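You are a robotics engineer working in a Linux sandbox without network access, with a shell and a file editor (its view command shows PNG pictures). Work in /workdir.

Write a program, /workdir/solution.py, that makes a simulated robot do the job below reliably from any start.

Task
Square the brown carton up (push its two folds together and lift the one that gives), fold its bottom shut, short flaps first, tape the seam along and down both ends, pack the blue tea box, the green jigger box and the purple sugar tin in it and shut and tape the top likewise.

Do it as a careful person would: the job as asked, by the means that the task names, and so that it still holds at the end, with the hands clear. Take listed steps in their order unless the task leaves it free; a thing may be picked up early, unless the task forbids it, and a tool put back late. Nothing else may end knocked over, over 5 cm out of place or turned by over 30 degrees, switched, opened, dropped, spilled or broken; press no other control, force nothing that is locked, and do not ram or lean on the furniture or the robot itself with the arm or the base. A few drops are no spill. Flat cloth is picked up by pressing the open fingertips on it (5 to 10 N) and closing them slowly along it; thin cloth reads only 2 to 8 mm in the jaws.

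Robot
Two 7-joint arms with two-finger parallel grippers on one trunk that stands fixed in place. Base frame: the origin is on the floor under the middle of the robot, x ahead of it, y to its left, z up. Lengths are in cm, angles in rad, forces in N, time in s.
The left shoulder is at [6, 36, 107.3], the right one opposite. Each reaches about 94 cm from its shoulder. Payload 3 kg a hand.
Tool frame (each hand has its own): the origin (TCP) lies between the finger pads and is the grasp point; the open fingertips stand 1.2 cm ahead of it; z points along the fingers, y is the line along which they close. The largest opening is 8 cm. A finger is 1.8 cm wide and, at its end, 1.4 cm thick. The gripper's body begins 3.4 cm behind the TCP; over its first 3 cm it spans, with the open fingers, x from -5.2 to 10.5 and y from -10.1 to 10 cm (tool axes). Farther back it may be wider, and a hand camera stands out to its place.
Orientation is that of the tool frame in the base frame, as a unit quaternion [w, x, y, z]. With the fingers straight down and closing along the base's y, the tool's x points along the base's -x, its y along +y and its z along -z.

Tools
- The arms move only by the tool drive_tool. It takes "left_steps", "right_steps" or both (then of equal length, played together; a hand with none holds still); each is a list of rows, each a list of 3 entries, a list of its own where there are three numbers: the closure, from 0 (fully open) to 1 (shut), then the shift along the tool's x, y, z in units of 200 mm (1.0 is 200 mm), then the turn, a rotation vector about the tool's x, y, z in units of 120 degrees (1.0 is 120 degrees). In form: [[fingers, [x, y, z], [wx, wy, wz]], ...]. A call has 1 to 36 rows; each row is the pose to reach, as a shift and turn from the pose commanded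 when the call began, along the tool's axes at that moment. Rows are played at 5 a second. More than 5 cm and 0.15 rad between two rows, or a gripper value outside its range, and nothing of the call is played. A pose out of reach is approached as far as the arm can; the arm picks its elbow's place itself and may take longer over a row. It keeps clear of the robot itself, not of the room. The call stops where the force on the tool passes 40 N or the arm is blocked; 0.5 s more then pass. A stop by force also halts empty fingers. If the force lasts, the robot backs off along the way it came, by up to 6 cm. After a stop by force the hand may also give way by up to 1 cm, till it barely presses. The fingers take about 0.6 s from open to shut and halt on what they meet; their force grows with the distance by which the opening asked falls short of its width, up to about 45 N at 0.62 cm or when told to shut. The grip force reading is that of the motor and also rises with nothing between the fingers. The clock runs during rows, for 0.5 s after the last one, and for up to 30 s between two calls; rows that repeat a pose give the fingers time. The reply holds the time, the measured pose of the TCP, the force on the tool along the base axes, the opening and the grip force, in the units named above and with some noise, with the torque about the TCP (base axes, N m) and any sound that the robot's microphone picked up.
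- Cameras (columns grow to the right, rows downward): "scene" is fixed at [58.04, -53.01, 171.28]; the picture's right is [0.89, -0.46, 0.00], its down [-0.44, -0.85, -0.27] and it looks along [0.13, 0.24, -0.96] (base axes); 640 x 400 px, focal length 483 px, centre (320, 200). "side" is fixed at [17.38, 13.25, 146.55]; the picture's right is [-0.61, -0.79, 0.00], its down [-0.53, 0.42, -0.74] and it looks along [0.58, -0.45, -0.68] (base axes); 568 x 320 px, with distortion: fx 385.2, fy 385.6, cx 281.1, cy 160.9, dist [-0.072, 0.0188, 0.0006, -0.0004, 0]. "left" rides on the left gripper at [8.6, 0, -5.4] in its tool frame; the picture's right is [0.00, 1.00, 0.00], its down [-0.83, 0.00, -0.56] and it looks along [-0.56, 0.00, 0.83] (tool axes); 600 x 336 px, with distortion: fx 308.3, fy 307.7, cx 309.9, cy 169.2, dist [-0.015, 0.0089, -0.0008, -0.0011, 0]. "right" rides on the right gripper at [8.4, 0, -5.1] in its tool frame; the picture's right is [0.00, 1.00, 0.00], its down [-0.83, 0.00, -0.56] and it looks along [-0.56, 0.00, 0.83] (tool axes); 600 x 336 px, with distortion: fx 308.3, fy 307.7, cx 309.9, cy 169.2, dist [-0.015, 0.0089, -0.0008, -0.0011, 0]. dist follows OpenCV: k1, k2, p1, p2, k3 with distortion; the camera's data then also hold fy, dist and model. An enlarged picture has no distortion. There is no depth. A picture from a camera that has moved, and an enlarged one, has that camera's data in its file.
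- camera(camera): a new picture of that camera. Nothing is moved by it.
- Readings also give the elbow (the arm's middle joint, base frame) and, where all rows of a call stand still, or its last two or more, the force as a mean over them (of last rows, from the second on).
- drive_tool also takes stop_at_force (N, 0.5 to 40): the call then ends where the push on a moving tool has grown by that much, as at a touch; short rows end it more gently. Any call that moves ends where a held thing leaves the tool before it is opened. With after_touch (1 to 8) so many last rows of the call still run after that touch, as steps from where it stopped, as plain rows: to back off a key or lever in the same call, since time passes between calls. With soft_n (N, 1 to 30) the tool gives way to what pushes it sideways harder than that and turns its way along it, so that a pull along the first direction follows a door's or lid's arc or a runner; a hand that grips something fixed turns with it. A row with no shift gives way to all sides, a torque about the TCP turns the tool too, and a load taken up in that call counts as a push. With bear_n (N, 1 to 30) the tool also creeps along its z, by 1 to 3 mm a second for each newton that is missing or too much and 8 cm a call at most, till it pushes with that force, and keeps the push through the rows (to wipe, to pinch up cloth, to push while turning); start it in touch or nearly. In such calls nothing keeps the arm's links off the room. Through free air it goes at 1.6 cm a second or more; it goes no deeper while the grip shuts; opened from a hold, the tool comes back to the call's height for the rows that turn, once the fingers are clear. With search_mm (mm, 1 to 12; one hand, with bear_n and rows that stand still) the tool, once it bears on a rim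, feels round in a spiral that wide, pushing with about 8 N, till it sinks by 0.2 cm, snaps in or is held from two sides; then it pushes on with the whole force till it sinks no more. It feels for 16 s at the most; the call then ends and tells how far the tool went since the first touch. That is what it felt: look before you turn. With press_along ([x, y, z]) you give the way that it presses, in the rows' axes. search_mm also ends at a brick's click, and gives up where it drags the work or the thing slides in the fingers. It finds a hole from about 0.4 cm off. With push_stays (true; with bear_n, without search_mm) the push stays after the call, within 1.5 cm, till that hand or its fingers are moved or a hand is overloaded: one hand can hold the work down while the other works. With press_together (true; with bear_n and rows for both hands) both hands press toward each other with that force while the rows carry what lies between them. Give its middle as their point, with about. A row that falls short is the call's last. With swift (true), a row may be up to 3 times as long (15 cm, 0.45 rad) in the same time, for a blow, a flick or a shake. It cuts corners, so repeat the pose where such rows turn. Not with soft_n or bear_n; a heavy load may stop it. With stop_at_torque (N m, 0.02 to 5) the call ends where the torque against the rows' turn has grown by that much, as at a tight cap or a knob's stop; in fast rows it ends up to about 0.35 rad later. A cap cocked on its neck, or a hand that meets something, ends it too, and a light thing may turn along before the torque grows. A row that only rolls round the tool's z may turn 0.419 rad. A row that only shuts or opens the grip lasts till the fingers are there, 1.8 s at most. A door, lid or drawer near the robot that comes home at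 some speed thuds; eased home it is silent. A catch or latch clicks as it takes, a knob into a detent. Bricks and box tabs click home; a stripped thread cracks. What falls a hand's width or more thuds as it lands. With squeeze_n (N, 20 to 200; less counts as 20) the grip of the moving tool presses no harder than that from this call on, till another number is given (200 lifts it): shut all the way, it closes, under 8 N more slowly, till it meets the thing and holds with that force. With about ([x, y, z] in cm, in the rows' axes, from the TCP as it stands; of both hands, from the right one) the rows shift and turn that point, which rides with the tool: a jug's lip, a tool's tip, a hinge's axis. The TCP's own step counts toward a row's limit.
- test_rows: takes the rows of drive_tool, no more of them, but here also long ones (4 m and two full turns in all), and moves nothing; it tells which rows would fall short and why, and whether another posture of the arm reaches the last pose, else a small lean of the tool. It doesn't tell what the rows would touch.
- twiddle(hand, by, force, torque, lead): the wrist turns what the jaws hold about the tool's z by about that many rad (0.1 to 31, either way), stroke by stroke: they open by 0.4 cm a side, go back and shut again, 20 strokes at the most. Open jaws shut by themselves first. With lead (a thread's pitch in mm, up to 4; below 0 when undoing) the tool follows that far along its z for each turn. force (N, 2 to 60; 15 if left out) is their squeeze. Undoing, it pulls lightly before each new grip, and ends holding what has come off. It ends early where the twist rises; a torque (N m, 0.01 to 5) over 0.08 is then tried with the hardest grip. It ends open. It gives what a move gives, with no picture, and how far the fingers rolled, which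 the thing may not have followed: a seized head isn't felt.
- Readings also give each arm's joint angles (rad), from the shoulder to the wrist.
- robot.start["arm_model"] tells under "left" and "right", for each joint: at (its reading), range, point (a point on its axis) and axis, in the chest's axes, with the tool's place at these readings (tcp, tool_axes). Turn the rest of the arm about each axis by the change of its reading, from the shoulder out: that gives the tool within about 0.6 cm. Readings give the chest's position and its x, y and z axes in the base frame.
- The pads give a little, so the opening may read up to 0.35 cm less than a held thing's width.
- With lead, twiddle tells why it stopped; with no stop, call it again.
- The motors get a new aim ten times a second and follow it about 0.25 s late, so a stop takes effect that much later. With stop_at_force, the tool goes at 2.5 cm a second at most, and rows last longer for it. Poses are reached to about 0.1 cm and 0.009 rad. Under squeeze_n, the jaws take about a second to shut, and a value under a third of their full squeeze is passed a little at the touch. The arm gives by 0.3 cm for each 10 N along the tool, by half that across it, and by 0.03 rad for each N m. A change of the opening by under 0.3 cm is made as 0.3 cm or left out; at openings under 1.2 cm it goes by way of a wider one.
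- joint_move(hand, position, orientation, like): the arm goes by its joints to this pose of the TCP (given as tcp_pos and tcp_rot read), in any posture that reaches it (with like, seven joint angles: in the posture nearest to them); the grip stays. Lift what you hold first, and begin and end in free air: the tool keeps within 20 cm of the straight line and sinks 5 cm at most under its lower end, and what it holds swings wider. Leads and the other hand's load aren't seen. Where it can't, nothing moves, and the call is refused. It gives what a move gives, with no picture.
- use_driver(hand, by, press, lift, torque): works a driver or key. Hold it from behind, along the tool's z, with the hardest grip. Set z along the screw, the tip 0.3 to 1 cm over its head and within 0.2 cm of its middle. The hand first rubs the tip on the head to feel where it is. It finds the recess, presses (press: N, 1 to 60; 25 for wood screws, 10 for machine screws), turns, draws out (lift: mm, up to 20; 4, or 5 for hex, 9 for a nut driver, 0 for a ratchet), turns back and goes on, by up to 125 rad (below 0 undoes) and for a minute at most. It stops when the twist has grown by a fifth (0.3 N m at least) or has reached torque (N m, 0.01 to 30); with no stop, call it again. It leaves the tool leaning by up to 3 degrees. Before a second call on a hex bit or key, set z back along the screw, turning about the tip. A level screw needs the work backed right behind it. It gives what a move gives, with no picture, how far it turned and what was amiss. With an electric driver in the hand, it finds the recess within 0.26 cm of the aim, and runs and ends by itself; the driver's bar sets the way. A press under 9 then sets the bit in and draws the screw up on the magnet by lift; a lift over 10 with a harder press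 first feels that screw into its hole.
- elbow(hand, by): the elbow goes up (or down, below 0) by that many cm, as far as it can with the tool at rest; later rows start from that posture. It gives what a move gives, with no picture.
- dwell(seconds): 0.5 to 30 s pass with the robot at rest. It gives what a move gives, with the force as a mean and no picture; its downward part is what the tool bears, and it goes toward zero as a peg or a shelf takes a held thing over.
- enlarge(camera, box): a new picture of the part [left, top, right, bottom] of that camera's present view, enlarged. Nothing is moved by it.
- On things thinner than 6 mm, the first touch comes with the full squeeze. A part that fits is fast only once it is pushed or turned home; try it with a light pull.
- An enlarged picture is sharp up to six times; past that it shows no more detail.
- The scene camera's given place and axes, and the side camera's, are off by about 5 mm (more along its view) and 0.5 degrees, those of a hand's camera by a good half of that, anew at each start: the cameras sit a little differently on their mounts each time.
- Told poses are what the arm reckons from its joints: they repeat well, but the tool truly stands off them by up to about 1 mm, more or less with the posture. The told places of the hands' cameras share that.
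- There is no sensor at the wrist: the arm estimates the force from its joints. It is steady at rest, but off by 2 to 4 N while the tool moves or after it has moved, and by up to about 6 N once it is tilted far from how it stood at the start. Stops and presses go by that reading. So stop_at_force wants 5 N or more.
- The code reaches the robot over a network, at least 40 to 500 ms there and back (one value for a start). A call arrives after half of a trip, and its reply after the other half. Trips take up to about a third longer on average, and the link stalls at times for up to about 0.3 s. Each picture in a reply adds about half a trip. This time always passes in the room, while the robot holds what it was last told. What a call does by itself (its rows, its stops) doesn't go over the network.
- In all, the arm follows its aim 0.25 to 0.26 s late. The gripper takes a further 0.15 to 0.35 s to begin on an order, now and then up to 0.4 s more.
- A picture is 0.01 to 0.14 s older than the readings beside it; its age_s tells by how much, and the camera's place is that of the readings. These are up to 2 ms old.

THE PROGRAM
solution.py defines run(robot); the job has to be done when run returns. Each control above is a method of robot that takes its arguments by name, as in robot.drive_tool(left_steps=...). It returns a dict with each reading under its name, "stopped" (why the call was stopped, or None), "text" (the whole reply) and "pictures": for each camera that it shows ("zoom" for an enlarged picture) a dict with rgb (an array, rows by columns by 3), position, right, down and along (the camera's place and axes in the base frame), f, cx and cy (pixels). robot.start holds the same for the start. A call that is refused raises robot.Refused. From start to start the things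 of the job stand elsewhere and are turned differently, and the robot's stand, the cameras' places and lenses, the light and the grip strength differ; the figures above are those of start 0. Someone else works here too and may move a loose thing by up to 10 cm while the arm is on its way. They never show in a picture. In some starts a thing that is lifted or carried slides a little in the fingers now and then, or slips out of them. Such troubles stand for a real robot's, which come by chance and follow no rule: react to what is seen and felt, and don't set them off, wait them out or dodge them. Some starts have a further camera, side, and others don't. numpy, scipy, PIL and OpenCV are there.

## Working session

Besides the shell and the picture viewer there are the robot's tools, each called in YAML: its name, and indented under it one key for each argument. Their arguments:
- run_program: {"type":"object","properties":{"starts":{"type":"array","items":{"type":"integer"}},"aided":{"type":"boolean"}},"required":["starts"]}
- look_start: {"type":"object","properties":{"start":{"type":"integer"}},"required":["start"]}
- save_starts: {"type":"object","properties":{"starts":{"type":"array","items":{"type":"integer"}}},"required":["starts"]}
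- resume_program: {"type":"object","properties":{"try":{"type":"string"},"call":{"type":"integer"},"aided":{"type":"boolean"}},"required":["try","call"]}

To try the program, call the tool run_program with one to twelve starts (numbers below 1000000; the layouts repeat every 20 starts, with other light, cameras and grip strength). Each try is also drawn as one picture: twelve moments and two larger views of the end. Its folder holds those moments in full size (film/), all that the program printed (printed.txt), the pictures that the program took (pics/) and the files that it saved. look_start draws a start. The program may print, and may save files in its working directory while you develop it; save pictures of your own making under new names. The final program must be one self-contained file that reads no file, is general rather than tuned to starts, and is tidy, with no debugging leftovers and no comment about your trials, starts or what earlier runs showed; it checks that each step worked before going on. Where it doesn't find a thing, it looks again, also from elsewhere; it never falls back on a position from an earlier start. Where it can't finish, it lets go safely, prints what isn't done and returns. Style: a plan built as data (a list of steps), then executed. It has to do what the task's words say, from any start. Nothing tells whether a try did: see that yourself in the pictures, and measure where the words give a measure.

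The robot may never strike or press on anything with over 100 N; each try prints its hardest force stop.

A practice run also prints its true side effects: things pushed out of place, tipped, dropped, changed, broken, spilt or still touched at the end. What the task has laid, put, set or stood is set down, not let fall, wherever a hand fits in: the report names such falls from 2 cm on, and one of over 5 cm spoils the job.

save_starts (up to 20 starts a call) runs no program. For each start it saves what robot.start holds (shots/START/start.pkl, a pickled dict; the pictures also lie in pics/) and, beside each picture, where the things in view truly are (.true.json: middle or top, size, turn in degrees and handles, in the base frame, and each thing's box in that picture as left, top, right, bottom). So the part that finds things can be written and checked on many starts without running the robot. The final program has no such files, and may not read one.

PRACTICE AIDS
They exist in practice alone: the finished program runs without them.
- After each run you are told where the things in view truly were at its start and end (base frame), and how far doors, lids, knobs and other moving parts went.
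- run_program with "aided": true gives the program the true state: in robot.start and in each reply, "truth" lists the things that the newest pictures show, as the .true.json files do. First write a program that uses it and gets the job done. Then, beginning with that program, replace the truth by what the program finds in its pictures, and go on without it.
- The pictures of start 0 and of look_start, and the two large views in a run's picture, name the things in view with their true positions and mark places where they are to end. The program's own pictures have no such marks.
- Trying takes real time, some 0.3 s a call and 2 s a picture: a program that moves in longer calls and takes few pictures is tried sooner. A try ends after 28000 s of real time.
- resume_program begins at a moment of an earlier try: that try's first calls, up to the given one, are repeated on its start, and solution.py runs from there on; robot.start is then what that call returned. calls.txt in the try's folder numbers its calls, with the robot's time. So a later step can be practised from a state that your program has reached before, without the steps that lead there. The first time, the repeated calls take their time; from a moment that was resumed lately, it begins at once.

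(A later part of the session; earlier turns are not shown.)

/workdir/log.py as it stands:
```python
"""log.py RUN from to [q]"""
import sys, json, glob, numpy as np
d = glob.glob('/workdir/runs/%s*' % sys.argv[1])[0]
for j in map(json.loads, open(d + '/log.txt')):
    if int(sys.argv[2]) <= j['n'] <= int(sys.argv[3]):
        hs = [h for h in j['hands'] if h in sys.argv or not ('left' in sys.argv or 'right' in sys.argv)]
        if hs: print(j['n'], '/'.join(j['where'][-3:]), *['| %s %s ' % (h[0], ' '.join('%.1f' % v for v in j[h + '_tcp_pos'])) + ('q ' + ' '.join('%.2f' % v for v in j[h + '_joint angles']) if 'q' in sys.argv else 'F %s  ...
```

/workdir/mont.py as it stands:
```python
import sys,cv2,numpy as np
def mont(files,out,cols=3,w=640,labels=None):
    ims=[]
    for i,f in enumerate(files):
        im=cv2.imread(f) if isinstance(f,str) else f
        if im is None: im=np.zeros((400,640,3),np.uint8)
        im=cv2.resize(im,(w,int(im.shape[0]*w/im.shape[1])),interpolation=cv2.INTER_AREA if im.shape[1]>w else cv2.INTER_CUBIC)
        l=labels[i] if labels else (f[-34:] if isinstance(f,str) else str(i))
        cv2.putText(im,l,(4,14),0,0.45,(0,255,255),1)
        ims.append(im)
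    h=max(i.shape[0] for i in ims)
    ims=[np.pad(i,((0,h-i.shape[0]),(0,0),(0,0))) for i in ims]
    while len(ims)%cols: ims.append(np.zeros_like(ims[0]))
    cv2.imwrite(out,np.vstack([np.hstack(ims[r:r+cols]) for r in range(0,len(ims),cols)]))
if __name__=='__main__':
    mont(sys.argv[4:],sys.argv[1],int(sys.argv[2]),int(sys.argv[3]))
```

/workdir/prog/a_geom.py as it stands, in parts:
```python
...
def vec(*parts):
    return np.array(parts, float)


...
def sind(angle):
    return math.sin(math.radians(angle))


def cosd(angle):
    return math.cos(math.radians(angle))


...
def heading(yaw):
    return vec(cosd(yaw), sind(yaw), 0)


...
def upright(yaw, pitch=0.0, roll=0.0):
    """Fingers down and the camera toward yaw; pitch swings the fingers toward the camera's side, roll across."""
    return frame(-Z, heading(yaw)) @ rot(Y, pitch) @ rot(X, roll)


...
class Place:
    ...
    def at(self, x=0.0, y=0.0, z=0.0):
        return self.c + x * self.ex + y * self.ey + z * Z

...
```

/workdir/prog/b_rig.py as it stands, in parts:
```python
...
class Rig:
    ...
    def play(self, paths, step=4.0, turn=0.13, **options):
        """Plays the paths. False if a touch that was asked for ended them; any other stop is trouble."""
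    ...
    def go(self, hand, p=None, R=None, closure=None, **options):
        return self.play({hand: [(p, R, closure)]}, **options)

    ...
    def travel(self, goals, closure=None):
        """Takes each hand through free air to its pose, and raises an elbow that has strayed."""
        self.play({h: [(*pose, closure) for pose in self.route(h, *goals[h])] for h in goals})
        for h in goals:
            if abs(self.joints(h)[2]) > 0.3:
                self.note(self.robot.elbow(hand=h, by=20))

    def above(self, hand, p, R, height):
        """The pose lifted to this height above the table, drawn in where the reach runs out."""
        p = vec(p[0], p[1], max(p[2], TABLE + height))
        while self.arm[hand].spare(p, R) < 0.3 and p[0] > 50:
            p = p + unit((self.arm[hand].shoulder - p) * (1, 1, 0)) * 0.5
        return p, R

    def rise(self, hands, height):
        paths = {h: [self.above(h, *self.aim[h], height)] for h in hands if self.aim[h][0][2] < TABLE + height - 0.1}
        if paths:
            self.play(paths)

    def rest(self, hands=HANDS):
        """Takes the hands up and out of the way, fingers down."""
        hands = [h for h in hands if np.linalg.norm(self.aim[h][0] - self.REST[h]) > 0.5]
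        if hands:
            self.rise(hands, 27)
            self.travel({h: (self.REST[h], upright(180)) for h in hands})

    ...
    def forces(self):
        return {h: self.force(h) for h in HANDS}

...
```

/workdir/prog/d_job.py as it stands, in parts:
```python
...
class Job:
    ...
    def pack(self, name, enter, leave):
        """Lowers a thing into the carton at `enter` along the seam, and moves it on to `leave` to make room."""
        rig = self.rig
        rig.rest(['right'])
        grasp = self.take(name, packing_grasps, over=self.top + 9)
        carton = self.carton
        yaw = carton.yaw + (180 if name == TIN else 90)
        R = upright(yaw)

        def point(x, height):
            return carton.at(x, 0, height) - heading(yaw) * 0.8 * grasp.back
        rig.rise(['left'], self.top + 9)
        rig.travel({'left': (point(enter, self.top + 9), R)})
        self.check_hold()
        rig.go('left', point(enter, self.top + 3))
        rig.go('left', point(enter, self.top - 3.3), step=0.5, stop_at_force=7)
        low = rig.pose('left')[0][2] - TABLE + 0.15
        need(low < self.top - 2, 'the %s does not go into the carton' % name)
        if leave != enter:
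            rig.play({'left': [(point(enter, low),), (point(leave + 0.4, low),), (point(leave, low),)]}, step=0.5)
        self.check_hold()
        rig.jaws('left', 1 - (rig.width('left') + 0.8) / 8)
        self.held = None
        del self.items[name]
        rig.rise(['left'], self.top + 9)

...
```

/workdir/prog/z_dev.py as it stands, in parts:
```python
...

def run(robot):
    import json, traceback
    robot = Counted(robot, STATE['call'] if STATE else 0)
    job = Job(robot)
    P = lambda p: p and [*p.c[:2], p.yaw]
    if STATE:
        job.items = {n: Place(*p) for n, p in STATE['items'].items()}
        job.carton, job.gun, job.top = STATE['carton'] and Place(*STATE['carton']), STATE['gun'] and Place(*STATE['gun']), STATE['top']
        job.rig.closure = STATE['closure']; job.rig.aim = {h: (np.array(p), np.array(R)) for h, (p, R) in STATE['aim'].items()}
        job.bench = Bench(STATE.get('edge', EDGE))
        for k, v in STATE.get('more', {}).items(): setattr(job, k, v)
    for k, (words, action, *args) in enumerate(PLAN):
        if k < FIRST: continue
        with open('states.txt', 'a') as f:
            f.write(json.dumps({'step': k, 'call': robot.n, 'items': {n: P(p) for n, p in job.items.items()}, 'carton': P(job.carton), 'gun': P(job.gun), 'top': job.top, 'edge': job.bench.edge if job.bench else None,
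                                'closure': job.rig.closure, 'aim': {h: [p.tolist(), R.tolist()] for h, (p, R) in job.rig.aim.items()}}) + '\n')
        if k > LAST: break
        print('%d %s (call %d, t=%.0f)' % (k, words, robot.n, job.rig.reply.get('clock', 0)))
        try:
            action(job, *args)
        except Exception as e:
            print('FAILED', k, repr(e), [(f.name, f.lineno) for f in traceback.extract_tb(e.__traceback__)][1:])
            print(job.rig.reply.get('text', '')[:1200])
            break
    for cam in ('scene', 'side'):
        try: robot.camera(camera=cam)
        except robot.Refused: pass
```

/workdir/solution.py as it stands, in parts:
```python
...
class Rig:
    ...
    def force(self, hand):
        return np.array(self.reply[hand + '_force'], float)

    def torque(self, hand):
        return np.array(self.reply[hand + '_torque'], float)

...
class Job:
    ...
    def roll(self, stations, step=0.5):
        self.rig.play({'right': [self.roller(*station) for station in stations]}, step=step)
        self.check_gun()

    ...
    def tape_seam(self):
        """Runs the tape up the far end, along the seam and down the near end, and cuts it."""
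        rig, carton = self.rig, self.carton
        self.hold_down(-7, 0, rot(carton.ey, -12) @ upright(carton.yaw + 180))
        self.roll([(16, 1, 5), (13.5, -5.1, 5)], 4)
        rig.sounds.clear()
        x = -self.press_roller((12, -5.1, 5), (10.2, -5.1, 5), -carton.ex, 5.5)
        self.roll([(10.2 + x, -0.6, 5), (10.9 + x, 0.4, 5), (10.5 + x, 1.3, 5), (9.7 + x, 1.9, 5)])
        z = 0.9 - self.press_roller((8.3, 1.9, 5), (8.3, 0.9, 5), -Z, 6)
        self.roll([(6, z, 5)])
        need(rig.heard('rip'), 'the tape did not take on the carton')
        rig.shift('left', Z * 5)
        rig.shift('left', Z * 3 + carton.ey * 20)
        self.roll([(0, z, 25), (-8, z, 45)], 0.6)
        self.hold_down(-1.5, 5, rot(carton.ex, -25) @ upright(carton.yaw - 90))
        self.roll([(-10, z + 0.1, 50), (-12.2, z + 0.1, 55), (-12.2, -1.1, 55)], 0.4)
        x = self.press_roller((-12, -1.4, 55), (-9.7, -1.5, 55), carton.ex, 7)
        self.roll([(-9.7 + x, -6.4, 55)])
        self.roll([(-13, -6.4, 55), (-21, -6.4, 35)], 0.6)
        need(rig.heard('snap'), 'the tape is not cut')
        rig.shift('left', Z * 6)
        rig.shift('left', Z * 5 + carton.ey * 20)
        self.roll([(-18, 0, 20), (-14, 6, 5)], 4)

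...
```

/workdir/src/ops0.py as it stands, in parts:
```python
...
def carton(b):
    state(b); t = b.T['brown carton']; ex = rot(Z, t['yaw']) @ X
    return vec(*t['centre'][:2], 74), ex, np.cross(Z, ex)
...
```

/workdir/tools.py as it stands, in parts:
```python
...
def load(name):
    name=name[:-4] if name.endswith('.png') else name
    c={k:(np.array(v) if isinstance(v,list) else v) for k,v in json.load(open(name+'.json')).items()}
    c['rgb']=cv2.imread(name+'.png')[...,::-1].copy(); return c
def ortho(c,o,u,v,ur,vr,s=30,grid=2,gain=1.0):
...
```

```bash
cd /workdir; python3 log.py 056 191 257 | cut -c1-170; ./build aided from=056:19
```

```text
192 pack/rest/rise | r 76.6 -24.8 100.9 F 1 -1 -2 w2.38  
193 pack/rest/travel | r 44.0 -46.0 105.9 F 1 1 -3 w2.38  
194 take/hover/travel | l 82.0 19.1 93.6 F 0 0 0 w7.37  
195 take/hover/go | l 82.0 19.2 83.8 F -0 0 -0 w7.37  
197 pack/take/go | l 82.0 19.2 82.3 F 0 2 1 w7.37  
198 pack/take/go | l 82.0 19.1 78.2 F 2 1 0 w7.37  
199 pack/take/jaws | l 81.9 19.1 78.2 F 2 1 0 w4.86  
200 take/shift/go | l 82.0 19.2 81.2 F -0 0 -0 w4.86  
201 pack/rise | l 82.0 19.2 93.5 F 1 2 -1 w4.86  
202 pack/travel | l 68.6 -12.1 93.6 F 0 2 -0 w4.86  
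203 pack/go | l 68.5 -12.1 87.5 F -0 1 -1 w4.86  
204 pack/go | l 68.5 -12.1 81.1 F 0 1 -1 w4.86  
205 pack/jaws | l 68.6 -12.1 81.2 F 0 1 0 w5.66  
206 pack/rise | l 68.6 -12.1 93.5 F 0 1 -0 w5.66  
207 take/hover/travel | l 59.9 19.2 93.5 F -0 1 0 w6.76  
208 take/hover/go | l 60.0 19.2 83.8 F 0 1 0 w6.76  
210 pack/take/go | l 60.0 19.3 82.2 F 0 0 1 w6.76  
211 pack/take/go | l 60.0 19.3 78.2 F 0 1 1 w6.76  
212 pack/take/jaws | l 60.0 19.3 78.2 F 1 1 1 w4.29  
213 take/shift/go | l 59.9 19.4 81.2 F 1 -1 -1 w4.29  
214 pack/rise | l 59.9 19.4 93.5 F 1 0 -1 w4.29  
215 pack/travel | l 62.9 -9.9 93.5 F -1 1 1 w4.29  
216 pack/go | l 63.0 -9.9 87.6 F -1 0 -1 w4.29  
217 pack/go | l 63.0 -10.0 81.2 F 0 2 -0 w4.29  
218 pack | l 66.5 -11.3 81.4 F 0 1 -0 w4.29  
219 pack/jaws | l 66.5 -11.3 81.4 F 1 1 0 w5.09  
220 pack/rise | l 66.5 -11.3 93.5 F 1 1 0 w5.09  
221 take/hover/travel | l 71.0 21.5 93.5 F -1 0 -1 w8.00  
223 take/hover/go | l 71.0 21.5 83.7 F 1 -0 1 w8.00  
225 pack/take/go | l 71.0 21.6 82.2 F -1 1 1 w8.00  
226 pack/take/go | l 71.0 21.6 78.1 F 0 1 -0 w8.00  
227 pack/take/jaws | l 71.0 21.6 78.2 F 0 1 -0 w5.49  
228 take/shift/go | l 71.0 21.6 81.1 F 0 1 -1 w5.49  
229 pack/rise | l 70.9 21.6 93.4 F 1 1 -2 w5.49  
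230 pack/travel | l 61.2 -7.2 93.5 F -0 2 0 w5.49  
231 pack/go | l 61.2 -7.3 87.5 F -1 0 0 w5.49  
232 pack/go | l 61.3 -7.2 81.3 F 1 0 2 w5.49  
233 pack/jaws | l 61.3 -7.2 81.3 F 1 0 2 w6.31  
234 pack/rise | l 61.2 -7.2 93.5 F 1 0 0 w6.31  
235 raise_flaps/come_down/rise | l 61.2 -7.2 95.4 F 0 0 -0 w6.31  
236 raise_flaps/come_down/travel | l 48.4 -5.6 95.5 F -0 2 -0 w2.39 | r 81.9 -18.2 95.6 F 0 0 -2 w2.38  
237 raise_flaps/come_down/both | l 48.4 -5.5 84.7 F -0 1 1 w2.39 | r 81.9 -18.3 84.8 F -0 0 -0 w2.38  
238 fold_top_short_flaps/raise_flaps/both | l 54.1 -7.7 89.5 F -2 0 0 w2.39 | r 76.2 -16.1 89.5 F 2 -1 -2 w2.38  
239 fold_top_short_flaps/both | l 58.4 -9.4 83.5 F 5 -2 5 w2.39 | r 72.1 -14.4 83.2 F -4 3 2 w2.38  
241 fold_top_short_flaps/both | l 57.6 -9.1 87.4 F -1 0 0 w2.39 | r 72.7 -14.8 87.4 F 1 -0 -4 w2.38  
242 fold_top_short_flaps/draw_back/rise | l 57.6 -9.1 95.5 F -0 0 1 w2.39 | r 72.7 -14.8 95.4 F 0 1 -2 w2.38  
243 fold_top_short_flaps/draw_back | l 57.6 -0.1 95.6 F -0 0 0 w2.39 | r 72.7 -23.7 95.5 F 1 2 -2 w2.38  
245 raise_flaps/come_down/travel | l 68.8 6.5 95.5 F 0 0 0 w7.18 | r 57.7 -22.6 95.5 F 0 1 -1 w7.20  
246 raise_flaps/come_down/both | l 68.8 6.4 85.3 F -0 1 -0 w7.18 | r 57.8 -22.7 85.3 F 1 1 -3 w7.20  
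247 fold_long_flaps/raise_flaps/both | l 66.4 0.2 90.6 F -0 3 -0 w7.18 | r 60.1 -16.4 90.6 F -0 -5 -2 w7.20  
248 fold_long_flaps/both | l 65.4 -2.6 89.3 F 1 2 3 w7.18 | r 61.2 -13.7 89.3 F -2 -4 -0 w7.20  
249 fold_long_flaps/both | l 64.5 -5.0 87.8 F 2 2 2 w7.16 | r 62.1 -11.3 87.8 F -2 -4 1 w7.20  
250 fold_long_flaps/both | l 64.4 -5.0 86.0 F -2 -2 10 w7.16 | r 62.0 -11.3 86.0 F 1 0 10 w7.20  
252 fold_long_flaps/both | l 65.3 -2.6 89.1 F -1 0 -1 w7.18 | r 61.2 -13.6 89.2 F 1 0 -0 w7.20  
253 fold_long_flaps/draw_back/rise | l 65.3 -2.6 95.5 F 0 -1 -1 w7.18 | r 61.2 -13.5 95.5 F -0 -1 -3 w7.20  
254 fold_long_flaps/draw_back | l 65.3 6.3 95.5 F -1 -0 -1 w7.18 | r 61.2 -22.6 95.5 F 1 -1 -2 w7.20  
resume /workdir/runs/056_start7 call 255
```

View /workdir/runs/056_start7/film.png

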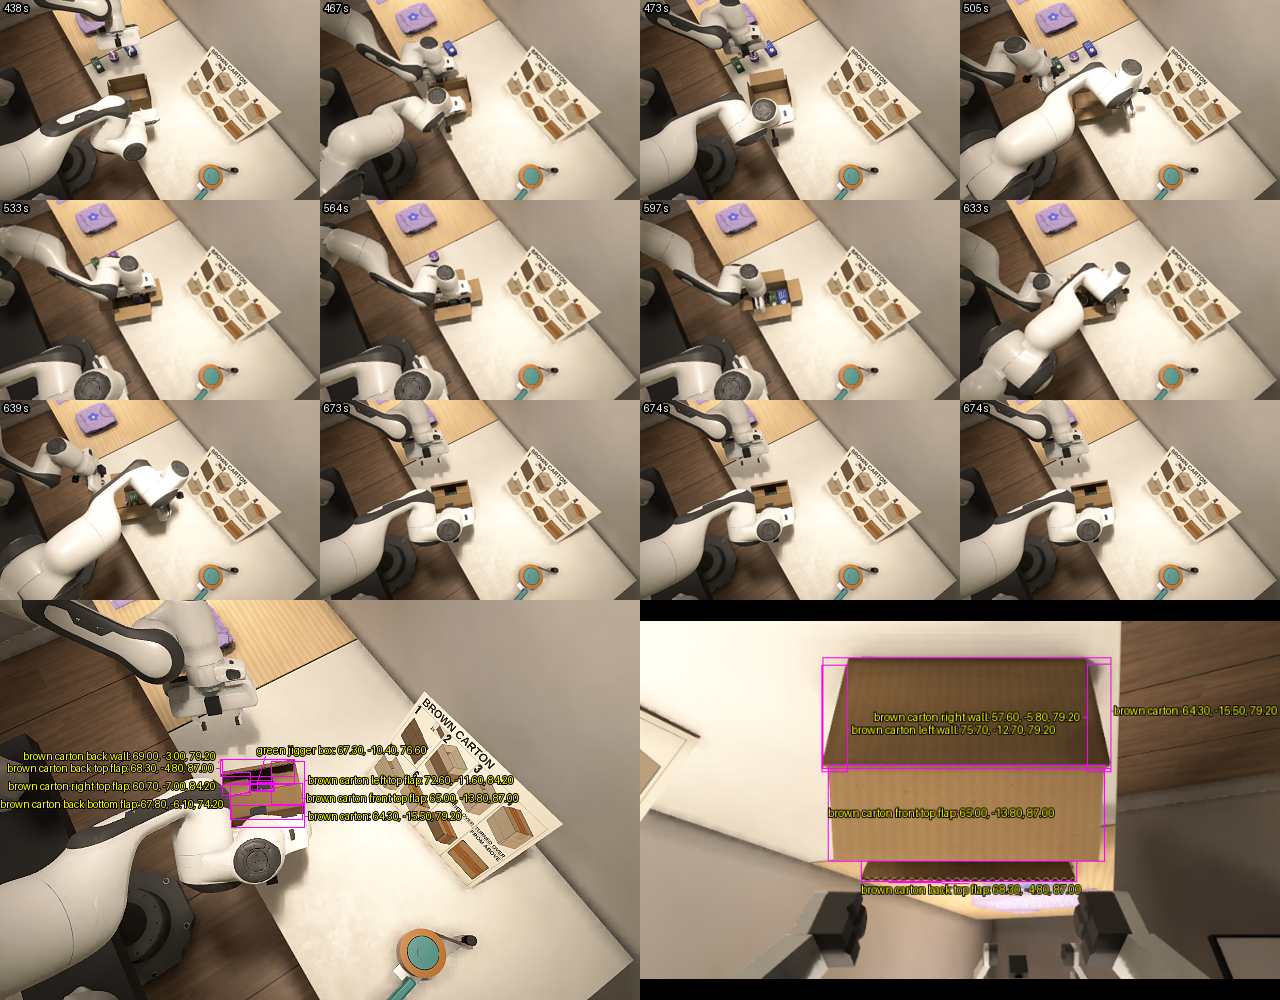

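```bash
cd /workdir
python3 - <<'EOF'
s=open('/workdir/prog/d_job.py').read()
def rep(a,b,n=1):
    global s
    assert s.count(a)==n,(a,s.count(a))
    s=s.replace(a,b)
rep('''        rig.rise(['left'], self.top + 9)
        rig.travel({'left': (self.carton.at(x, y, self.top + 9), R)}, 0.5)
        rig.go('left', self.carton.at(x, y, self.top + 6))
        free = rig.forces()
        rig.go('left', self.carton.at(x, y, self.top + 1.7), step=1.0)
''','''        rig.rise(['left'], self.top + 10)
        rig.travel({'left': (self.carton.at(x, y, self.top + 10), R)}, 0.2)
        rig.go('left', self.carton.at(x, y, self.top + 8))
        free = rig.forces()
        rig.play({'left': [(self.carton.at(x, y, self.top + 4),), (self.carton.at(x, y, self.top + 1.7), R, 0.5)]}, step=0.7)
''')
open('/workdir/prog/d_job.py','w').write(s)
EOF
./build aided from=056:19
```

```text
resume /workdir/runs/056_start7 call 255
```

resume_program:
  try: "056_start7"
  call: 255
  aided: true

```text
start 7: the program ran to its end; ended at 796 s after 48 calls; force stops 0; side effects: purple sugar tin was let fall 2 cm into its place; picture: runs/057_start7/film.png
truly, at the start (base frame, cm): brown carton middle [65.2, -26.4, 74.2], turned -83.0 degrees; blue tea box middle [75.6, -5.8, 76.1], turned 95.0 degrees; brown carton inside top [60.8, -27.0, 80.8], turned -83.0 degrees; green jigger box middle [76.8, 15.2, 76.1], turned 19.0 degrees; purple sugar tin middle [66.3, 5.7, 76.0], turned 93.0 degrees; brown carton left bottom flap middle [56.9, -24.5, 74.8], turned to 0.0 degrees (shut 90.0, open 0.0); brown carton front bottom flap middle [56.9, -27.5, 74.2], turned to 0.0 degrees (shut 90.0, open 0.0); brown carton back bottom flap middle [58.6, -40.4, 75.0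], turned to 0.0 degrees (shut 90.0, open 0.0); brown carton left wall middle [64.8, -23.4, 74.8], turned to 2.0 degrees (shut 90.0, open 0.0); brown carton right bottom flap middle [59.4, -43.3, 74.4], turned to -0.0 degrees (shut 90.0, open 0.0); brown carton back wall middle [66.9, -39.3, 75.0], turned to 178.0 degrees (shut 90.0, open 0.0); brown carton right wall middle [67.3, -42.3, 74.4], turned to 2.0 degrees (shut 90.0, open 0.0); brown carton left top flap middle [72.8, -22.4, 74.8], turned to 0.0 degrees (shut 90.0, open 0.0); brown carton front top flap middle [73.5, -25.3, 74.2], turned to 0.0 degrees (shut 90.0, open 0.0); brown carton back top flap middle [75.2, -38.2, 75.0], turned to 0.0 degrees (shut 90.0, open 0.0)
truly, at the end (base frame, cm): brown carton middle [64.5, -15.5, 79.2], turned 159.0 degrees; green jigger box middle [67.4, -10.4, 76.6], turned 71.0 degrees
truly, parts that move: brown carton left bottom flap turns from 90 (shut) to 0 (open) degrees: 0 at the start, 0 to 89.9 on the way, 89.7 at the end; brown carton front bottom flap turns from 90 (shut) to 0 (open) degrees: 0 at the start, 0 to 90.2 on the way, 90 at the end; brown carton back bottom flap turns from 90 (shut) to 0 (open) degrees: 0 at the start, 0 to 90.3 on the way, 90 at the end; brown carton left wall turns from 90 (shut) to 0 (open) degrees: 2 at the start, 2 to 89.6 on the way, 89.6 at the end; brown carton right bottom flap turns from 90 (shut) to 0 (open) degrees: -0 at the start, -0 to 89.9 on the way, 89.7 at the end; brown carton back wall turns from 90 (shut) to 0 (open) degrees: 178 at the start, 90.4 to 178 on the way, 90.4 at the end; brown carton right wall turns from 90 (shut) to 0 (open) degrees: 2 at the start, 2 to 89.6 on the way, 89.6 at the end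; brown carton left top flap turns from 90 (shut) to 0 (open) degrees: 0 at the start, -138.9 to 137.9 on the way, 90 at the end
19 take the tape gun again (call 255, t=673)
20 tape the top (call 265, t=698)
21 put the tape gun back again (call 295, t=775)
22 clear the hands (call 301, t=795)
```

```bash
cd /workdir; python3 log.py 057 265 295 | cut -c1-170; ls runs/057*/film runs/057*/pics
```

```text
265 take_gun | r 68.0 -42.0 114.0 F 0 -2 -8 w2.20  
266 tape_seam/hold_down/travel | l 60.0 -6.8 94.5 F -1 1 0 w6.38  
267 tape_seam/hold_down/go | l 60.0 -6.7 92.4 F -0 0 -0 w6.38  
268 tape_seam/hold_down | l 60.0 -6.8 86.4 F -0 -1 5 w4.08  
269 tape_seam/hold_down/go | l 60.0 -6.8 85.8 F -2 1 12 w3.97  
270 tape_seam/hold_down/bear | l 60.0 -6.8 85.8 F -3 2 15 w3.97  
271 tape_seam/roll | r 80.7 -14.5 98.8 F 2 -4 -8 w2.20  
272 tape_seam/press_roller/roll | r 79.3 -14.1 98.8 F 0 -4 -9 w2.20  
273 tape_seam/press_roller/roll | r 77.8 -13.5 98.8 F 8 -4 -10 w2.20 rip 
274 tape_seam/roll | r 77.1 -13.2 105.7 F 0 -3 -8 w2.20 rip 
275 tape_seam/press_roller/roll | r 75.8 -12.7 105.8 F 1 -4 -8 w2.20  
276 tape_seam/press_roller/roll | r 75.8 -12.7 105.1 F -0 -2 1 w2.20 rip 
277 tape_seam/roll | r 73.7 -11.9 105.1 F 4 -2 0 w2.20 rip 
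278 tape_seam/shift/go | l 60.0 -6.8 89.9 F -0 0 -0 w4.05  
279 tape_seam/shift/go | l 67.2 11.8 93.0 F -2 0 1 w4.05  
280 tape_seam/roll | r 54.2 -4.4 102.7 F 2 -4 3 w2.19 rip, rip, rip, rip, rip 
281 tape_seam/roll | r 48.7 -2.4 101.2 F 2 -2 -0 w2.19 rip 
282 tape_seam/hold_down/rise | l 67.2 12.0 94.5 F -1 1 0 w4.05  
283 tape_seam/hold_down/travel | l 67.0 -4.1 94.5 F -1 1 0 w6.44  
284 tape_seam/hold_down/go | l 66.9 -4.1 92.5 F -1 1 1 w6.44  
285 tape_seam/hold_down | l 67.0 -4.1 86.2 F -1 -1 -0 w4.05  
286 tape_seam/hold_down/go | l 67.0 -4.1 85.9 F -6 2 12 w4.03  
287 tape_seam/hold_down/bear | l 67.0 -4.1 85.9 F -8 2 16 w4.03  
288 tape_seam/roll | r 42.4 0.1 96.9 F 0 -0 -7 w2.20 rip 
289 tape_seam/press_roller/roll | r 42.5 0.0 96.6 F 1 -1 -7 w2.20  
290 tape_seam/press_roller/roll | r 44.4 -0.7 96.5 F -7 2 -8 w2.24 rip 
291 tape_seam/roll | r 44.4 -0.7 91.5 F -6 -1 -6 w2.24 rip, snap, rip 
292 tape_seam/roll | r 39.3 1.2 95.5 F 1 -3 -8 w2.22 snap 
293 tape_seam/shift/go | l 66.9 -4.1 91.0 F -1 0 1 w4.05  
294 tape_seam/shift/go | l 74.1 14.5 96.0 F -1 -0 -0 w4.05  
295 tape_seam/roll | r 55.1 -4.9 109.8 F 0 -2 -8 w2.20  
runs/057_start7/film:
00_472s.png
01_499s.png
02_526s.png
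03_556s.png
04_587s.png
05_633s.png
06_673s.png
07_710s.png
08_747s.png
09_787s.png
10_795s.png
11_796s.png

runs/057_start7/pics:
306_scene.json
306_scene.png
309_right.json
309_right.png
312_right.json
312_right.png
356_scene.json
356_scene.png
357_side.json
357_side.png
```

View /workdir/runs/057_start7/film.png

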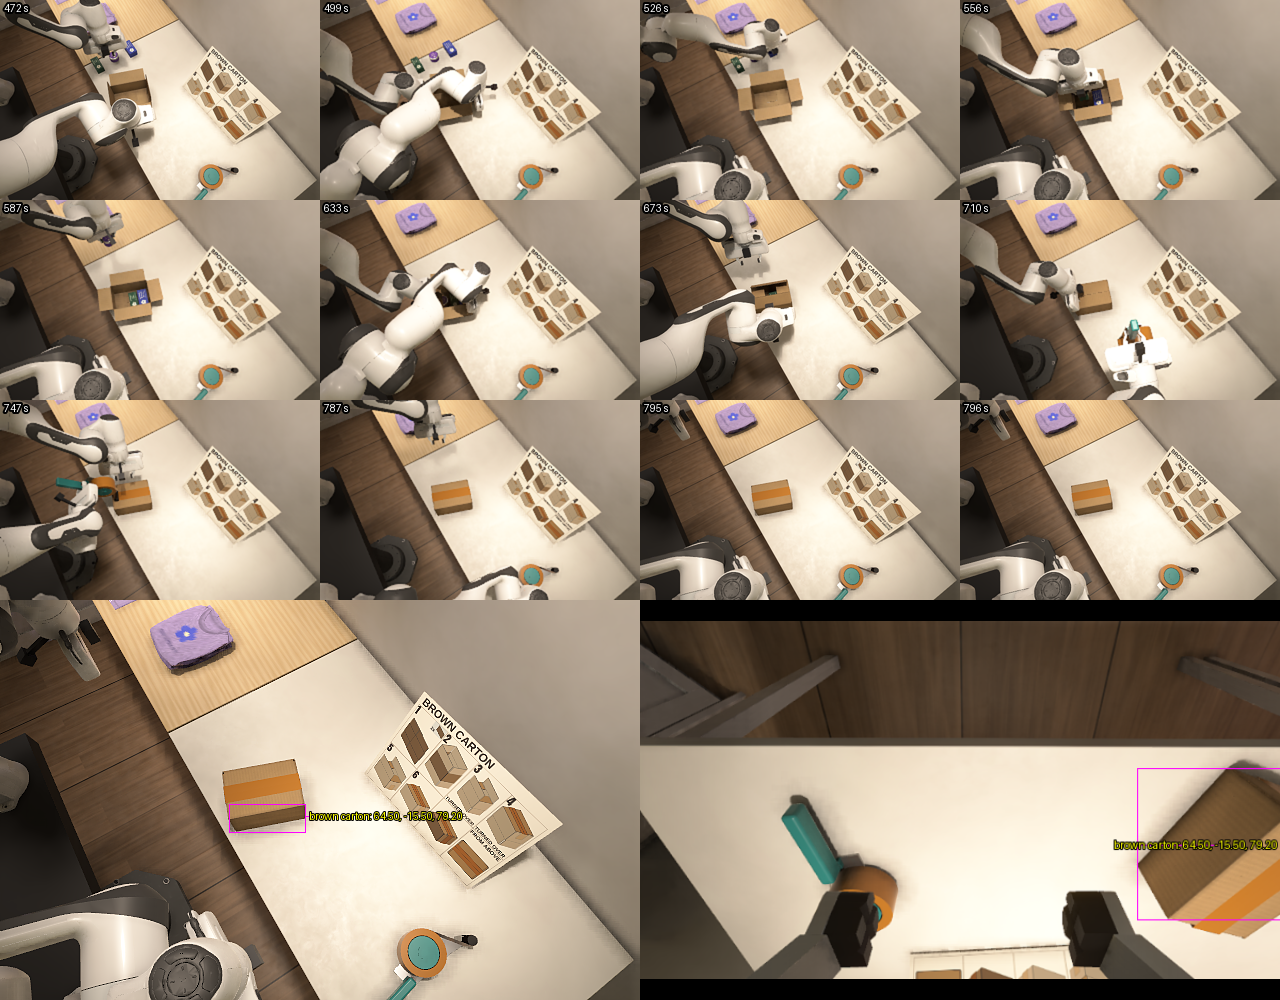

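```bash
cd /workdir; python3 - <<'EOF'
z=open('/workdir/prog/z_dev.py').read()
z=z.replace("def run(robot):","""def view_pose(target, az, el, dist):
    R = upright(az + 180, el - 56)
    return target - (heading(az) * cosd(el) - Z * sind(el)) * dist - R @ vec(8.5, 0, -5.2), R


def inspect(job):
    rig, c = job.rig, job.carton
    rig.rest()
    for h, t, az, el, d in (('left', c.at(-9.85, 0, job.top - 4), c.yaw - 15, 33, 25), ('right', c.at(9.85, 0, job.top - 4), c.yaw + 125, 48, 25)):
        try:
            p, R = view_pose(t, az, el, d)
            rig.travel({h: rig.above(h, p, R, job.top + 12)}, 0); rig.go(h, p, R)
            im = rig.robot.enlarge(camera=h, box=[160, 60, 460, 280])['pictures']['zoom']['rgb']
            cv2.imwrite('end_%s_%d.png' % (h, job.top), im[..., ::-1])
            rig.rest()
        except Trouble as e: print('inspect', e)


def run(robot):""")
z=z.replace("    for cam in ('scene', 'side'):","    if INSPECT and job.top: inspect(job)\n    for cam in ('scene', 'side'):")
open('/workdir/prog/z_dev.py','w').write(z)
s=open('/workdir/build').read()
s=s.replace("    s += '\\nSTATE","    s += '\\nINSPECT = %r' % ('inspect' in a)\n    s += '\\nSTATE")
open('/workdir/build','w').write(s)
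EOF
./build aided from=057:22 inspect
```

```text
resume /workdir/runs/057_start7 call 301
```

resume_program:
  try: "057_start7"
  call: 301
  aided: true

```text
start 7: the program ran to its end; ended at 820 s after 13 calls; force stops 0; side effects: purple sugar tin was let fall 2 cm into its place; picture: runs/058_start7/film.png
truly, at the start (base frame, cm): brown carton middle [65.2, -26.4, 74.2], turned -83.0 degrees; blue tea box middle [75.6, -5.8, 76.1], turned 95.0 degrees; brown carton inside top [60.8, -27.0, 80.8], turned -83.0 degrees; green jigger box middle [76.8, 15.2, 76.1], turned 19.0 degrees; purple sugar tin middle [66.3, 5.7, 76.0], turned 93.0 degrees; brown carton left bottom flap middle [56.9, -24.5, 74.8], turned to 0.0 degrees (shut 90.0, open 0.0); brown carton front bottom flap middle [56.9, -27.5, 74.2], turned to 0.0 degrees (shut 90.0, open 0.0); brown carton back bottom flap middle [58.6, -40.4, 75.0], turned to 0.0 degrees (shut 90.0, open 0.0); brown carton left wall middle [64.8, -23.4, 74.8], turned to 2.0 degrees (shut 90.0, open 0.0); brown carton right bottom flap middle [59.4, -43.3, 74.4], turned to -0.0 degrees (shut 90.0, open 0.0); brown carton back wall middle [66.9, -39.3, 75.0], turned to 178.0 degrees (shut 90.0, open 0.0); brown carton right wall middle [67.3, -42.3, 74.4], turned to 2.0 degrees (shut 90.0, open 0.0); brown carton left top flap middle [72.8, -22.4, 74.8], turned to 0.0 degrees (shut 90.0, open 0.0); brown carton front top flap middle [73.5, -25.3, 74.2], turned to 0.0 degrees (shut 90.0, open 0.0); brown carton back top flap middle [75.2, -38.2, 75.0], turned to 0.0 degrees (shut 90.0, open 0.0)
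truly, at the end (base frame, cm): brown carton middle [64.5, -15.5, 79.2], turned 159.0 degrees; blue tea box middle [72.1, -11.9, 76.8], turned 70.0 degrees
truly, parts that move: brown carton left bottom flap turns from 90 (shut) to 0 (open) degrees: 0 at the start, 0 to 0 on the way, 0 at the end; brown carton front bottom flap turns from 90 (shut) to 0 (open) degrees: 0 at the start, 0 to 0 on the way, 0 at the end; brown carton back bottom flap turns from 90 (shut) to 0 (open) degrees: 0 at the start, 0 to 90 on the way, 90 at the end; brown carton left wall turns from 90 (shut) to 0 (open) degrees: 2 at the start, 2 to 89.6 on the way, 89.6 at the end; brown carton right bottom flap turns from 90 (shut) to 0 (open) degrees: -0 at the start, -0 to -0 on the way, -0 at the end; brown carton back wall turns from 90 (shut) to 0 (open) degrees: 178 at the start, 90.4 to 178 on the way, 90.4 at the end; brown carton right wall turns from 90 (shut) to 0 (open) degrees: 2 at the start, 2 to 89.6 on the way, 89.6 at the end; brown carton left top flap turns from 90 (shut) to 0 (open) degrees: 0 at the start, 0 to 90 on the way, 90 at the end
22 clear the hands (call 301, t=795)
```

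```bash
cd /workdir; python3 mont.py v/m.png 2 700 runs/058*/end_*.png
```

```text
(no output)
```

View /workdir/v/m.png

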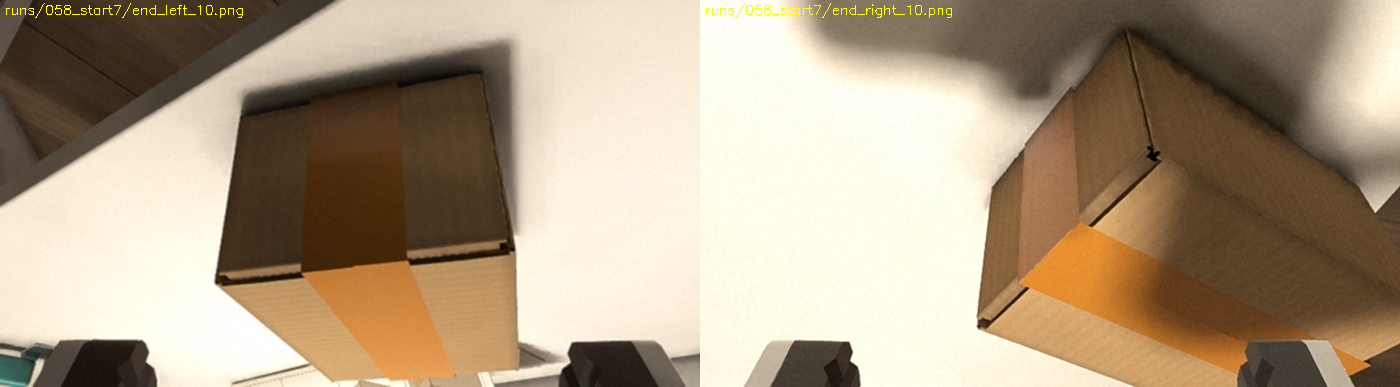

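```bash
cd /workdir; ./build aided from=057:20 last=20 && python3 - <<'EOF'
s=open('/workdir/solution.py').read()
a="        self.roll([(-9.7 + x, -6.4, 55)])\n"
assert a in s
s=s.replace(a,"        for zz in np.arange(-2, -6.5, -0.5): self.roll([(-9.7 + x, zz, 55)]); print(zz, x, rig.reply.get('heard'), rig.force('right'), rig.torque('right'))\n        rig.robot.camera(camera='side'); rig.robot.camera(camera='right'); rig.robot.camera(camera='left')\n")
open('/workdir/solution.py','w').write(s)
EOF
```

```text
resume /workdir/runs/057_start7 call 265
```

resume_program:
  try: "057_start7"
  call: 265
  aided: true

```text
start 7: the program ran to its end; ended at 784 s after 43 calls; force stops 0; side effects: kit tape gun is still touched; purple sugar tin was let fall 2 cm into its place; picture: runs/059_start7/film.png
truly, at the start (base frame, cm): brown carton middle [65.2, -26.4, 74.2], turned -83.0 degrees; blue tea box middle [75.6, -5.8, 76.1], turned 95.0 degrees; brown carton inside top [60.8, -27.0, 80.8], turned -83.0 degrees; green jigger box middle [76.8, 15.2, 76.1], turned 19.0 degrees; purple sugar tin middle [66.3, 5.7, 76.0], turned 93.0 degrees; brown carton left bottom flap middle [56.9, -24.5, 74.8], turned to 0.0 degrees (shut 90.0, open 0.0); brown carton front bottom flap middle [56.9, -27.5, 74.2], turned to 0.0 degrees (shut 90.0, open 0.0); brown carton back bottom flap middle [58.6, -40.4, 75.0], turned to 0.0 degrees (shut 90.0, open 0.0); brown carton left wall middle [64.8, -23.4, 74.8], turned to 2.0 degrees (shut 90.0, open 0.0); brown carton right bottom flap middle [59.4, -43.3, 74.4], turned to -0.0 degrees (shut 90.0, open 0.0); brown carton back wall middle [66.9, -39.3, 75.0], turned to 178.0 degrees (shut 90.0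, open 0.0); brown carton right wall middle [67.3, -42.3, 74.4], turned to 2.0 degrees (shut 90.0, open 0.0); brown carton left top flap middle [72.8, -22.4, 74.8], turned to 0.0 degrees (shut 90.0, open 0.0); brown carton front top flap middle [73.5, -25.3, 74.2], turned to 0.0 degrees (shut 90.0, open 0.0); brown carton back top flap middle [75.2, -38.2, 75.0], turned to 0.0 degrees (shut 90.0, open 0.0)
truly, at the end (base frame, cm): brown carton middle [64.5, -15.6, 79.2], turned 159.0 degrees; teal tape gun middle [57.1, -5.6, 104.9], turned -21.0 degrees; brown carton back top flap middle [68.0, -6.1, 84.3], turned to 90.3 degrees (shut 90.0, open 0.0); brown carton back wall middle [69.2, -3.0, 79.2], turned to 90.4 degrees (shut 90.0, open 0.0); brown carton right top flap middle [60.9, -7.0, 83.9], turned to 90.0 degrees (shut 90.0, open 0.0); brown carton front top flap middle [65.7, -12.5, 84.3], turned to 90.3 degrees (shut 90.0, open 0.0); brown carton left top flap middle [72.8, -11.6, 83.9], turned to 90.0 degrees (shut 90.0, open 0.0); brown carton right wall middle [57.8, -5.9, 79.2], turned to 89.6 degrees (shut 90.0, open 0.0); brown carton left wall middle [75.9, -12.7, 79.2], turned to 89.6 degrees (shut 90.0, open 0.0); folded lilac t-shirt middle [75.5, 54.9, 77.1], turned -89.0 degrees
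truly, parts that move: brown carton left bottom flap turns from 90 (shut) to 0 (open) degrees: 0 at the start, 0 to 0 on the way, 0 at the end; brown carton front bottom flap turns from 90 (shut) to 0 (open) degrees: 0 at the start, 0 to 0 on the way, 0 at the end; brown carton back bottom flap turns from 90 (shut) to 0 (open) degrees: 0 at the start, 0 to 90 on the way, 90 at the end; brown carton left wall turns from 90 (shut) to 0 (open) degrees: 2 at the start, 2 to 89.6 on the way, 89.6 at the end; brown carton right bottom flap turns from 90 (shut) to 0 (open) degrees: -0 at the start, -0 to -0 on the way, -0 at the end; brown carton back wall turns from 90 (shut) to 0 (open) degrees: 178 at the start, 90.4 to 178 on the way, 90.4 at the end; brown carton right wall turns from 90 (shut) to 0 (open) degrees: 2 at the start, 2 to 89.6 on the way, 89.6 at the end; brown carton left top flap turns from 90 (shut) to 0 (open) degrees: 0 at the start, 0 to 90 on the way, 90 at the end
20 tape the top (call 265, t=698)
-2.0 0.0 None [-5.3 -0.7 -7.9] [0.64 0.93 0.27]
-2.5 0.0 None [-5.9  0.  -7.1] [0.42 0.94 0.05]
-3.0 0.0 None [-4.4 -0.7 -7.7] [0.66 0.91 0.25]
-3.5 0.0 rip [-5.6 -0.7 -5.3] [0.5  1.11 0.06]
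-4.0 0.0 None [-5.8 -0.7 -6.3] [0.65 1.08 0.07]
-4.5 0.0 snap, rip [-5.3  1.4 -7.1] [0.73 0.98 0.16]
-5.0 0.0 None [-5.2  0.1 -5.7] [0.46 0.9  0.01]
-5.5 0.0 rip [-5.   0.9 -5.4] [0.39 1.04 0.05]
-6.0 0.0 None [-6.1 -0.5 -6.1] [ 0.43  0.99 -0.09]
```

```bash
cd /workdir; ./build aided from=054:11 last=10 inspect
```

```text
resume /workdir/runs/054_start7 call 172
```

resume_program:
  try: "054_start7"
  call: 172
  aided: true

```text
start 7: the program ran to its end; ended at 469 s after 14 calls; force stops 0; side effects: none; picture: runs/060_start7/film.png
truly, at the start (base frame, cm): brown carton middle [65.2, -26.4, 74.2], turned -83.0 degrees; blue tea box middle [75.6, -5.8, 76.1], turned 95.0 degrees; brown carton inside top [60.8, -27.0, 80.8], turned -83.0 degrees; green jigger box middle [76.8, 15.2, 76.1], turned 19.0 degrees; purple sugar tin middle [66.3, 5.7, 76.0], turned 93.0 degrees; brown carton left bottom flap middle [56.9, -24.5, 74.8], turned to 0.0 degrees (shut 90.0, open 0.0); brown carton front bottom flap middle [56.9, -27.5, 74.2], turned to 0.0 degrees (shut 90.0, open 0.0); brown carton back bottom flap middle [58.6, -40.4, 75.0], turned to 0.0 degrees (shut 90.0, open 0.0); brown carton left wall middle [64.8, -23.4, 74.8], turned to 2.0 degrees (shut 90.0, open 0.0); brown carton right bottom flap middle [59.4, -43.3, 74.4], turned to -0.0 degrees (shut 90.0, open 0.0); brown carton back wall middle [66.9, -39.3, 75.0], turned to 178.0 degrees (shut 90.0, open 0.0); brown carton right wall middle [67.3, -42.3, 74.4], turned to 2.0 degrees (shut 90.0, open 0.0); brown carton left top flap middle [72.8, -22.4, 74.8], turned to 0.0 degrees (shut 90.0, open 0.0); brown carton front top flap middle [73.5, -25.3, 74.2],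 turned to 0.0 degrees (shut 90.0, open 0.0); brown carton back top flap middle [75.2, -38.2, 75.0], turned to 0.0 degrees (shut 90.0, open 0.0)
truly, at the end (base frame, cm): brown carton middle [64.1, -15.2, 79.2], turned 160.0 degrees; blue tea box middle [82.0, 21.5, 76.1], turned 90.0 degrees; brown carton inside top [66.4, -8.9, 74.8], turned 160.0 degrees; green jigger box middle [60.0, 21.6, 76.1], turned 90.0 degrees; purple sugar tin middle [71.0, 21.6, 76.0], turned -176.0 degrees; brown carton front top flap middle [64.1, -15.2, 87.6], turned to 0.6 degrees (shut 90.0, open 0.0); brown carton right top flap middle [57.3, -5.6, 87.2], turned to -0.0 degrees (shut 90.0, open 0.0); brown carton back top flap middle [68.6, -2.7, 87.6], turned to 0.9 degrees (shut 90.0, open 0.0)
truly, parts that move: brown carton left bottom flap turns from 90 (shut) to 0 (open) degrees: 0 at the start, 0 to 90 on the way, 90 at the end; brown carton front bottom flap turns from 90 (shut) to 0 (open) degrees: 0 at the start, 0 to 90.3 on the way, 90.3 at the end; brown carton back bottom flap turns from 90 (shut) to 0 (open) degrees: 0 at the start, 0 to 90.3 on the way, 90.3 at the end; brown carton left wall turns from 90 (shut) to 0 (open) degrees: 2 at the start, 2 to 89.6 on the way, 89.6 at the end; brown carton right bottom flap turns from 90 (shut) to 0 (open) degrees: -0 at the start, -0 to 90 on the way, 90 at the end; brown carton back wall turns from 90 (shut) to 0 (open) degrees: 178 at the start, 90.4 to 178 on the way, 90.4 at the end; brown carton right wall turns from 90 (shut) to 0 (open) degrees: 2 at the start, 2 to 89.6 on the way, 89.6 at the end; brown carton left top flap turns from 90 (shut) to 0 (open) degrees: 0 at the start, 0 to 0 on the way, 0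 at the end
```

```bash
cd /workdir; ls runs/060*/pics runs/058*/pics; cat > ends.py <<'EOF'
"""ends.py RUN x y yaw : the two end walls seen square on"""
from tools import *
def ends(run,x,y,yaw,top=10.5):
    fs=sorted(glob.glob('/workdir/runs/%s*/pics/*zoom*.png'%run))[-2:]
    ex=np.array([math.cos(math.radians(yaw)),math.sin(math.radians(yaw)),0]); ey=np.cross(Z,ex); c=np.array([x,y,74.])
    return [ortho(load(f),c+s*9.85*ex,s*ey,Z,(-8,8),(-1,top+1.5),s=26,grid=1,gain=2.2 if s<0 else 1.5) for f,s in zip(fs,(-1,1))]
if __name__=='__main__':
    a=sys.argv[1:]; ims=[]
    for i in range(0,len(a),4): ims+=ends(a[i],*map(float,a[i+1:i+4]))
    cv2.imwrite('v/m.png',np.hstack(ims))
EOF
python3 ends.py 060 66.38 -8.93 -20 058 66.85 -9.27 -21
```

```text
runs/058_start7/pics:
360_zoom.json
360_zoom.png
366_zoom.json
366_zoom.png
369_scene.json
369_scene.png
370_side.json
370_side.png

runs/060_start7/pics:
213_scene.json
213_scene.png
218_zoom.json
218_zoom.png
223_zoom.json
223_zoom.png
227_scene.json
227_scene.png
228_side.json
228_side.png
```

View /workdir/v/m.png

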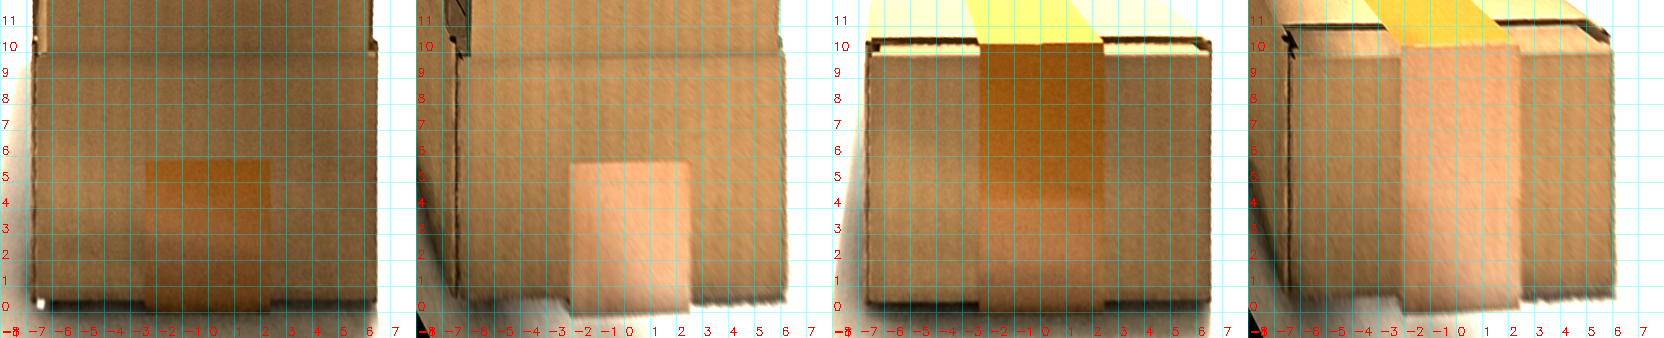

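```bash
cd /workdir
python3 - <<'EOF'
import pickle, numpy as np
S=pickle.load(open('/workdir/shots/7/start.pkl','rb'))
for k,p in S['pictures'].items(): print(k,{a:(b if a!='rgb' else (b.shape,b.dtype)) for a,b in p.items()})
print(np.round(S['arm_model']['left']['point'],1), S['arm_model']['left']['tcp'])
EOF
cat runs/051*/pics/009_left.json; python3 mont.py v/m.png 3 600 runs/051*/pics/{009,027,045}_left.png runs/057*/pics/{309,312}_right.png runs/056*/pics/*_left.png
```

```text
scene {'position': array([ 56.5 , -52.05, 177.78]), 'right': array([ 0.8426, -0.5385,  0.    ]), 'down': array([-0.4985, -0.78  , -0.3783]), 'along': array([ 0.2037,  0.3187, -0.9257]), 'f': 398.8, 'cx': 320.0, 'cy': 200.0, 'age_s': 0.029, 'rgb': ((400, 640, 3), dtype('uint8'))}
right {'position': array([ 42.82, -29.89, 113.28]), 'right': array([-0.002 ,  1.    , -0.0015]), 'down': array([0.8261, 0.0024, 0.5635]), 'along': array([ 5.635e-01, -1.000e-04, -8.262e-01]), 'f': 308.3, 'cx': 309.9, 'cy': 169.2, 'fy': 307.7, 'dist': array([-0.015 ,  0.0089, -0.0008, -0.0011,  0.    ]), 'model': 'radial', 'age_s': 0.019, 'rgb': ((336, 600, 3), dtype('uint8'))}
left {'position': array([ 39.16,   7.83, 110.8 ]), 'right': array([2.8e-03, 1.0e+00, 5.0e-04]), 'down': array([ 0.8271, -0.0025,  0.5622]), 'along': array([ 0.5622, -0.0011, -0.827 ]), 'f': 308.3, 'cx': 309.9, 'cy': 169.2, 'fy': 307.7, 'dist': array([-0.015 ,  0.0089, -0.0008, -0.0011,  0.    ]), 'model': 'radial', 'age_s': 0.045, 'rgb': ((336, 600, 3), dtype('uint8'))}
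side {'position': array([ 22.93, -86.69, 135.7 ]), 'right': array([ 0.7759, -0.6308,  0.    ]), 'down': array([-0.3621, -0.4454, -0.8188]), 'along': array([ 0.5165,  0.6354, -0.574 ]), 'f': 399.0, 'cx': 281.1, 'cy': 160.9, 'fy': 399.4, 'dist': array([-0.072 ,  0.0188,  0.0006, -0.0004,  0.    ]), 'model': 'radial', 'age_s': 0.028, 'rgb': ((320, 568, 3), dtype('uint8'))}
[[ 6.  36.   0. ]
 [ 6.  36.   0. ]
 [ 2.9 37.6 31.4]
 [ 9.7 33.  32.3]
 [40.4 12.6 18.8]
 [40.4 12.6 18.8]
 [47.8  7.8  8.1]] [47.8, 7.83, -1.94]
{"position": [84.91, 18.08, 88.12], "right": [0.3261, -0.9454, 0.0031], "down": [-0.7815, -0.2678, 0.5635], "along": [-0.5319, -0.1861, -0.8261], "f": 308.3, "cx": 309.9, "cy": 169.2, "fy": 307.7, "dist": [-0.015, 0.0089, -0.0008, -0.0011, 0], "model": "radial", "age_s": 0.042}
```

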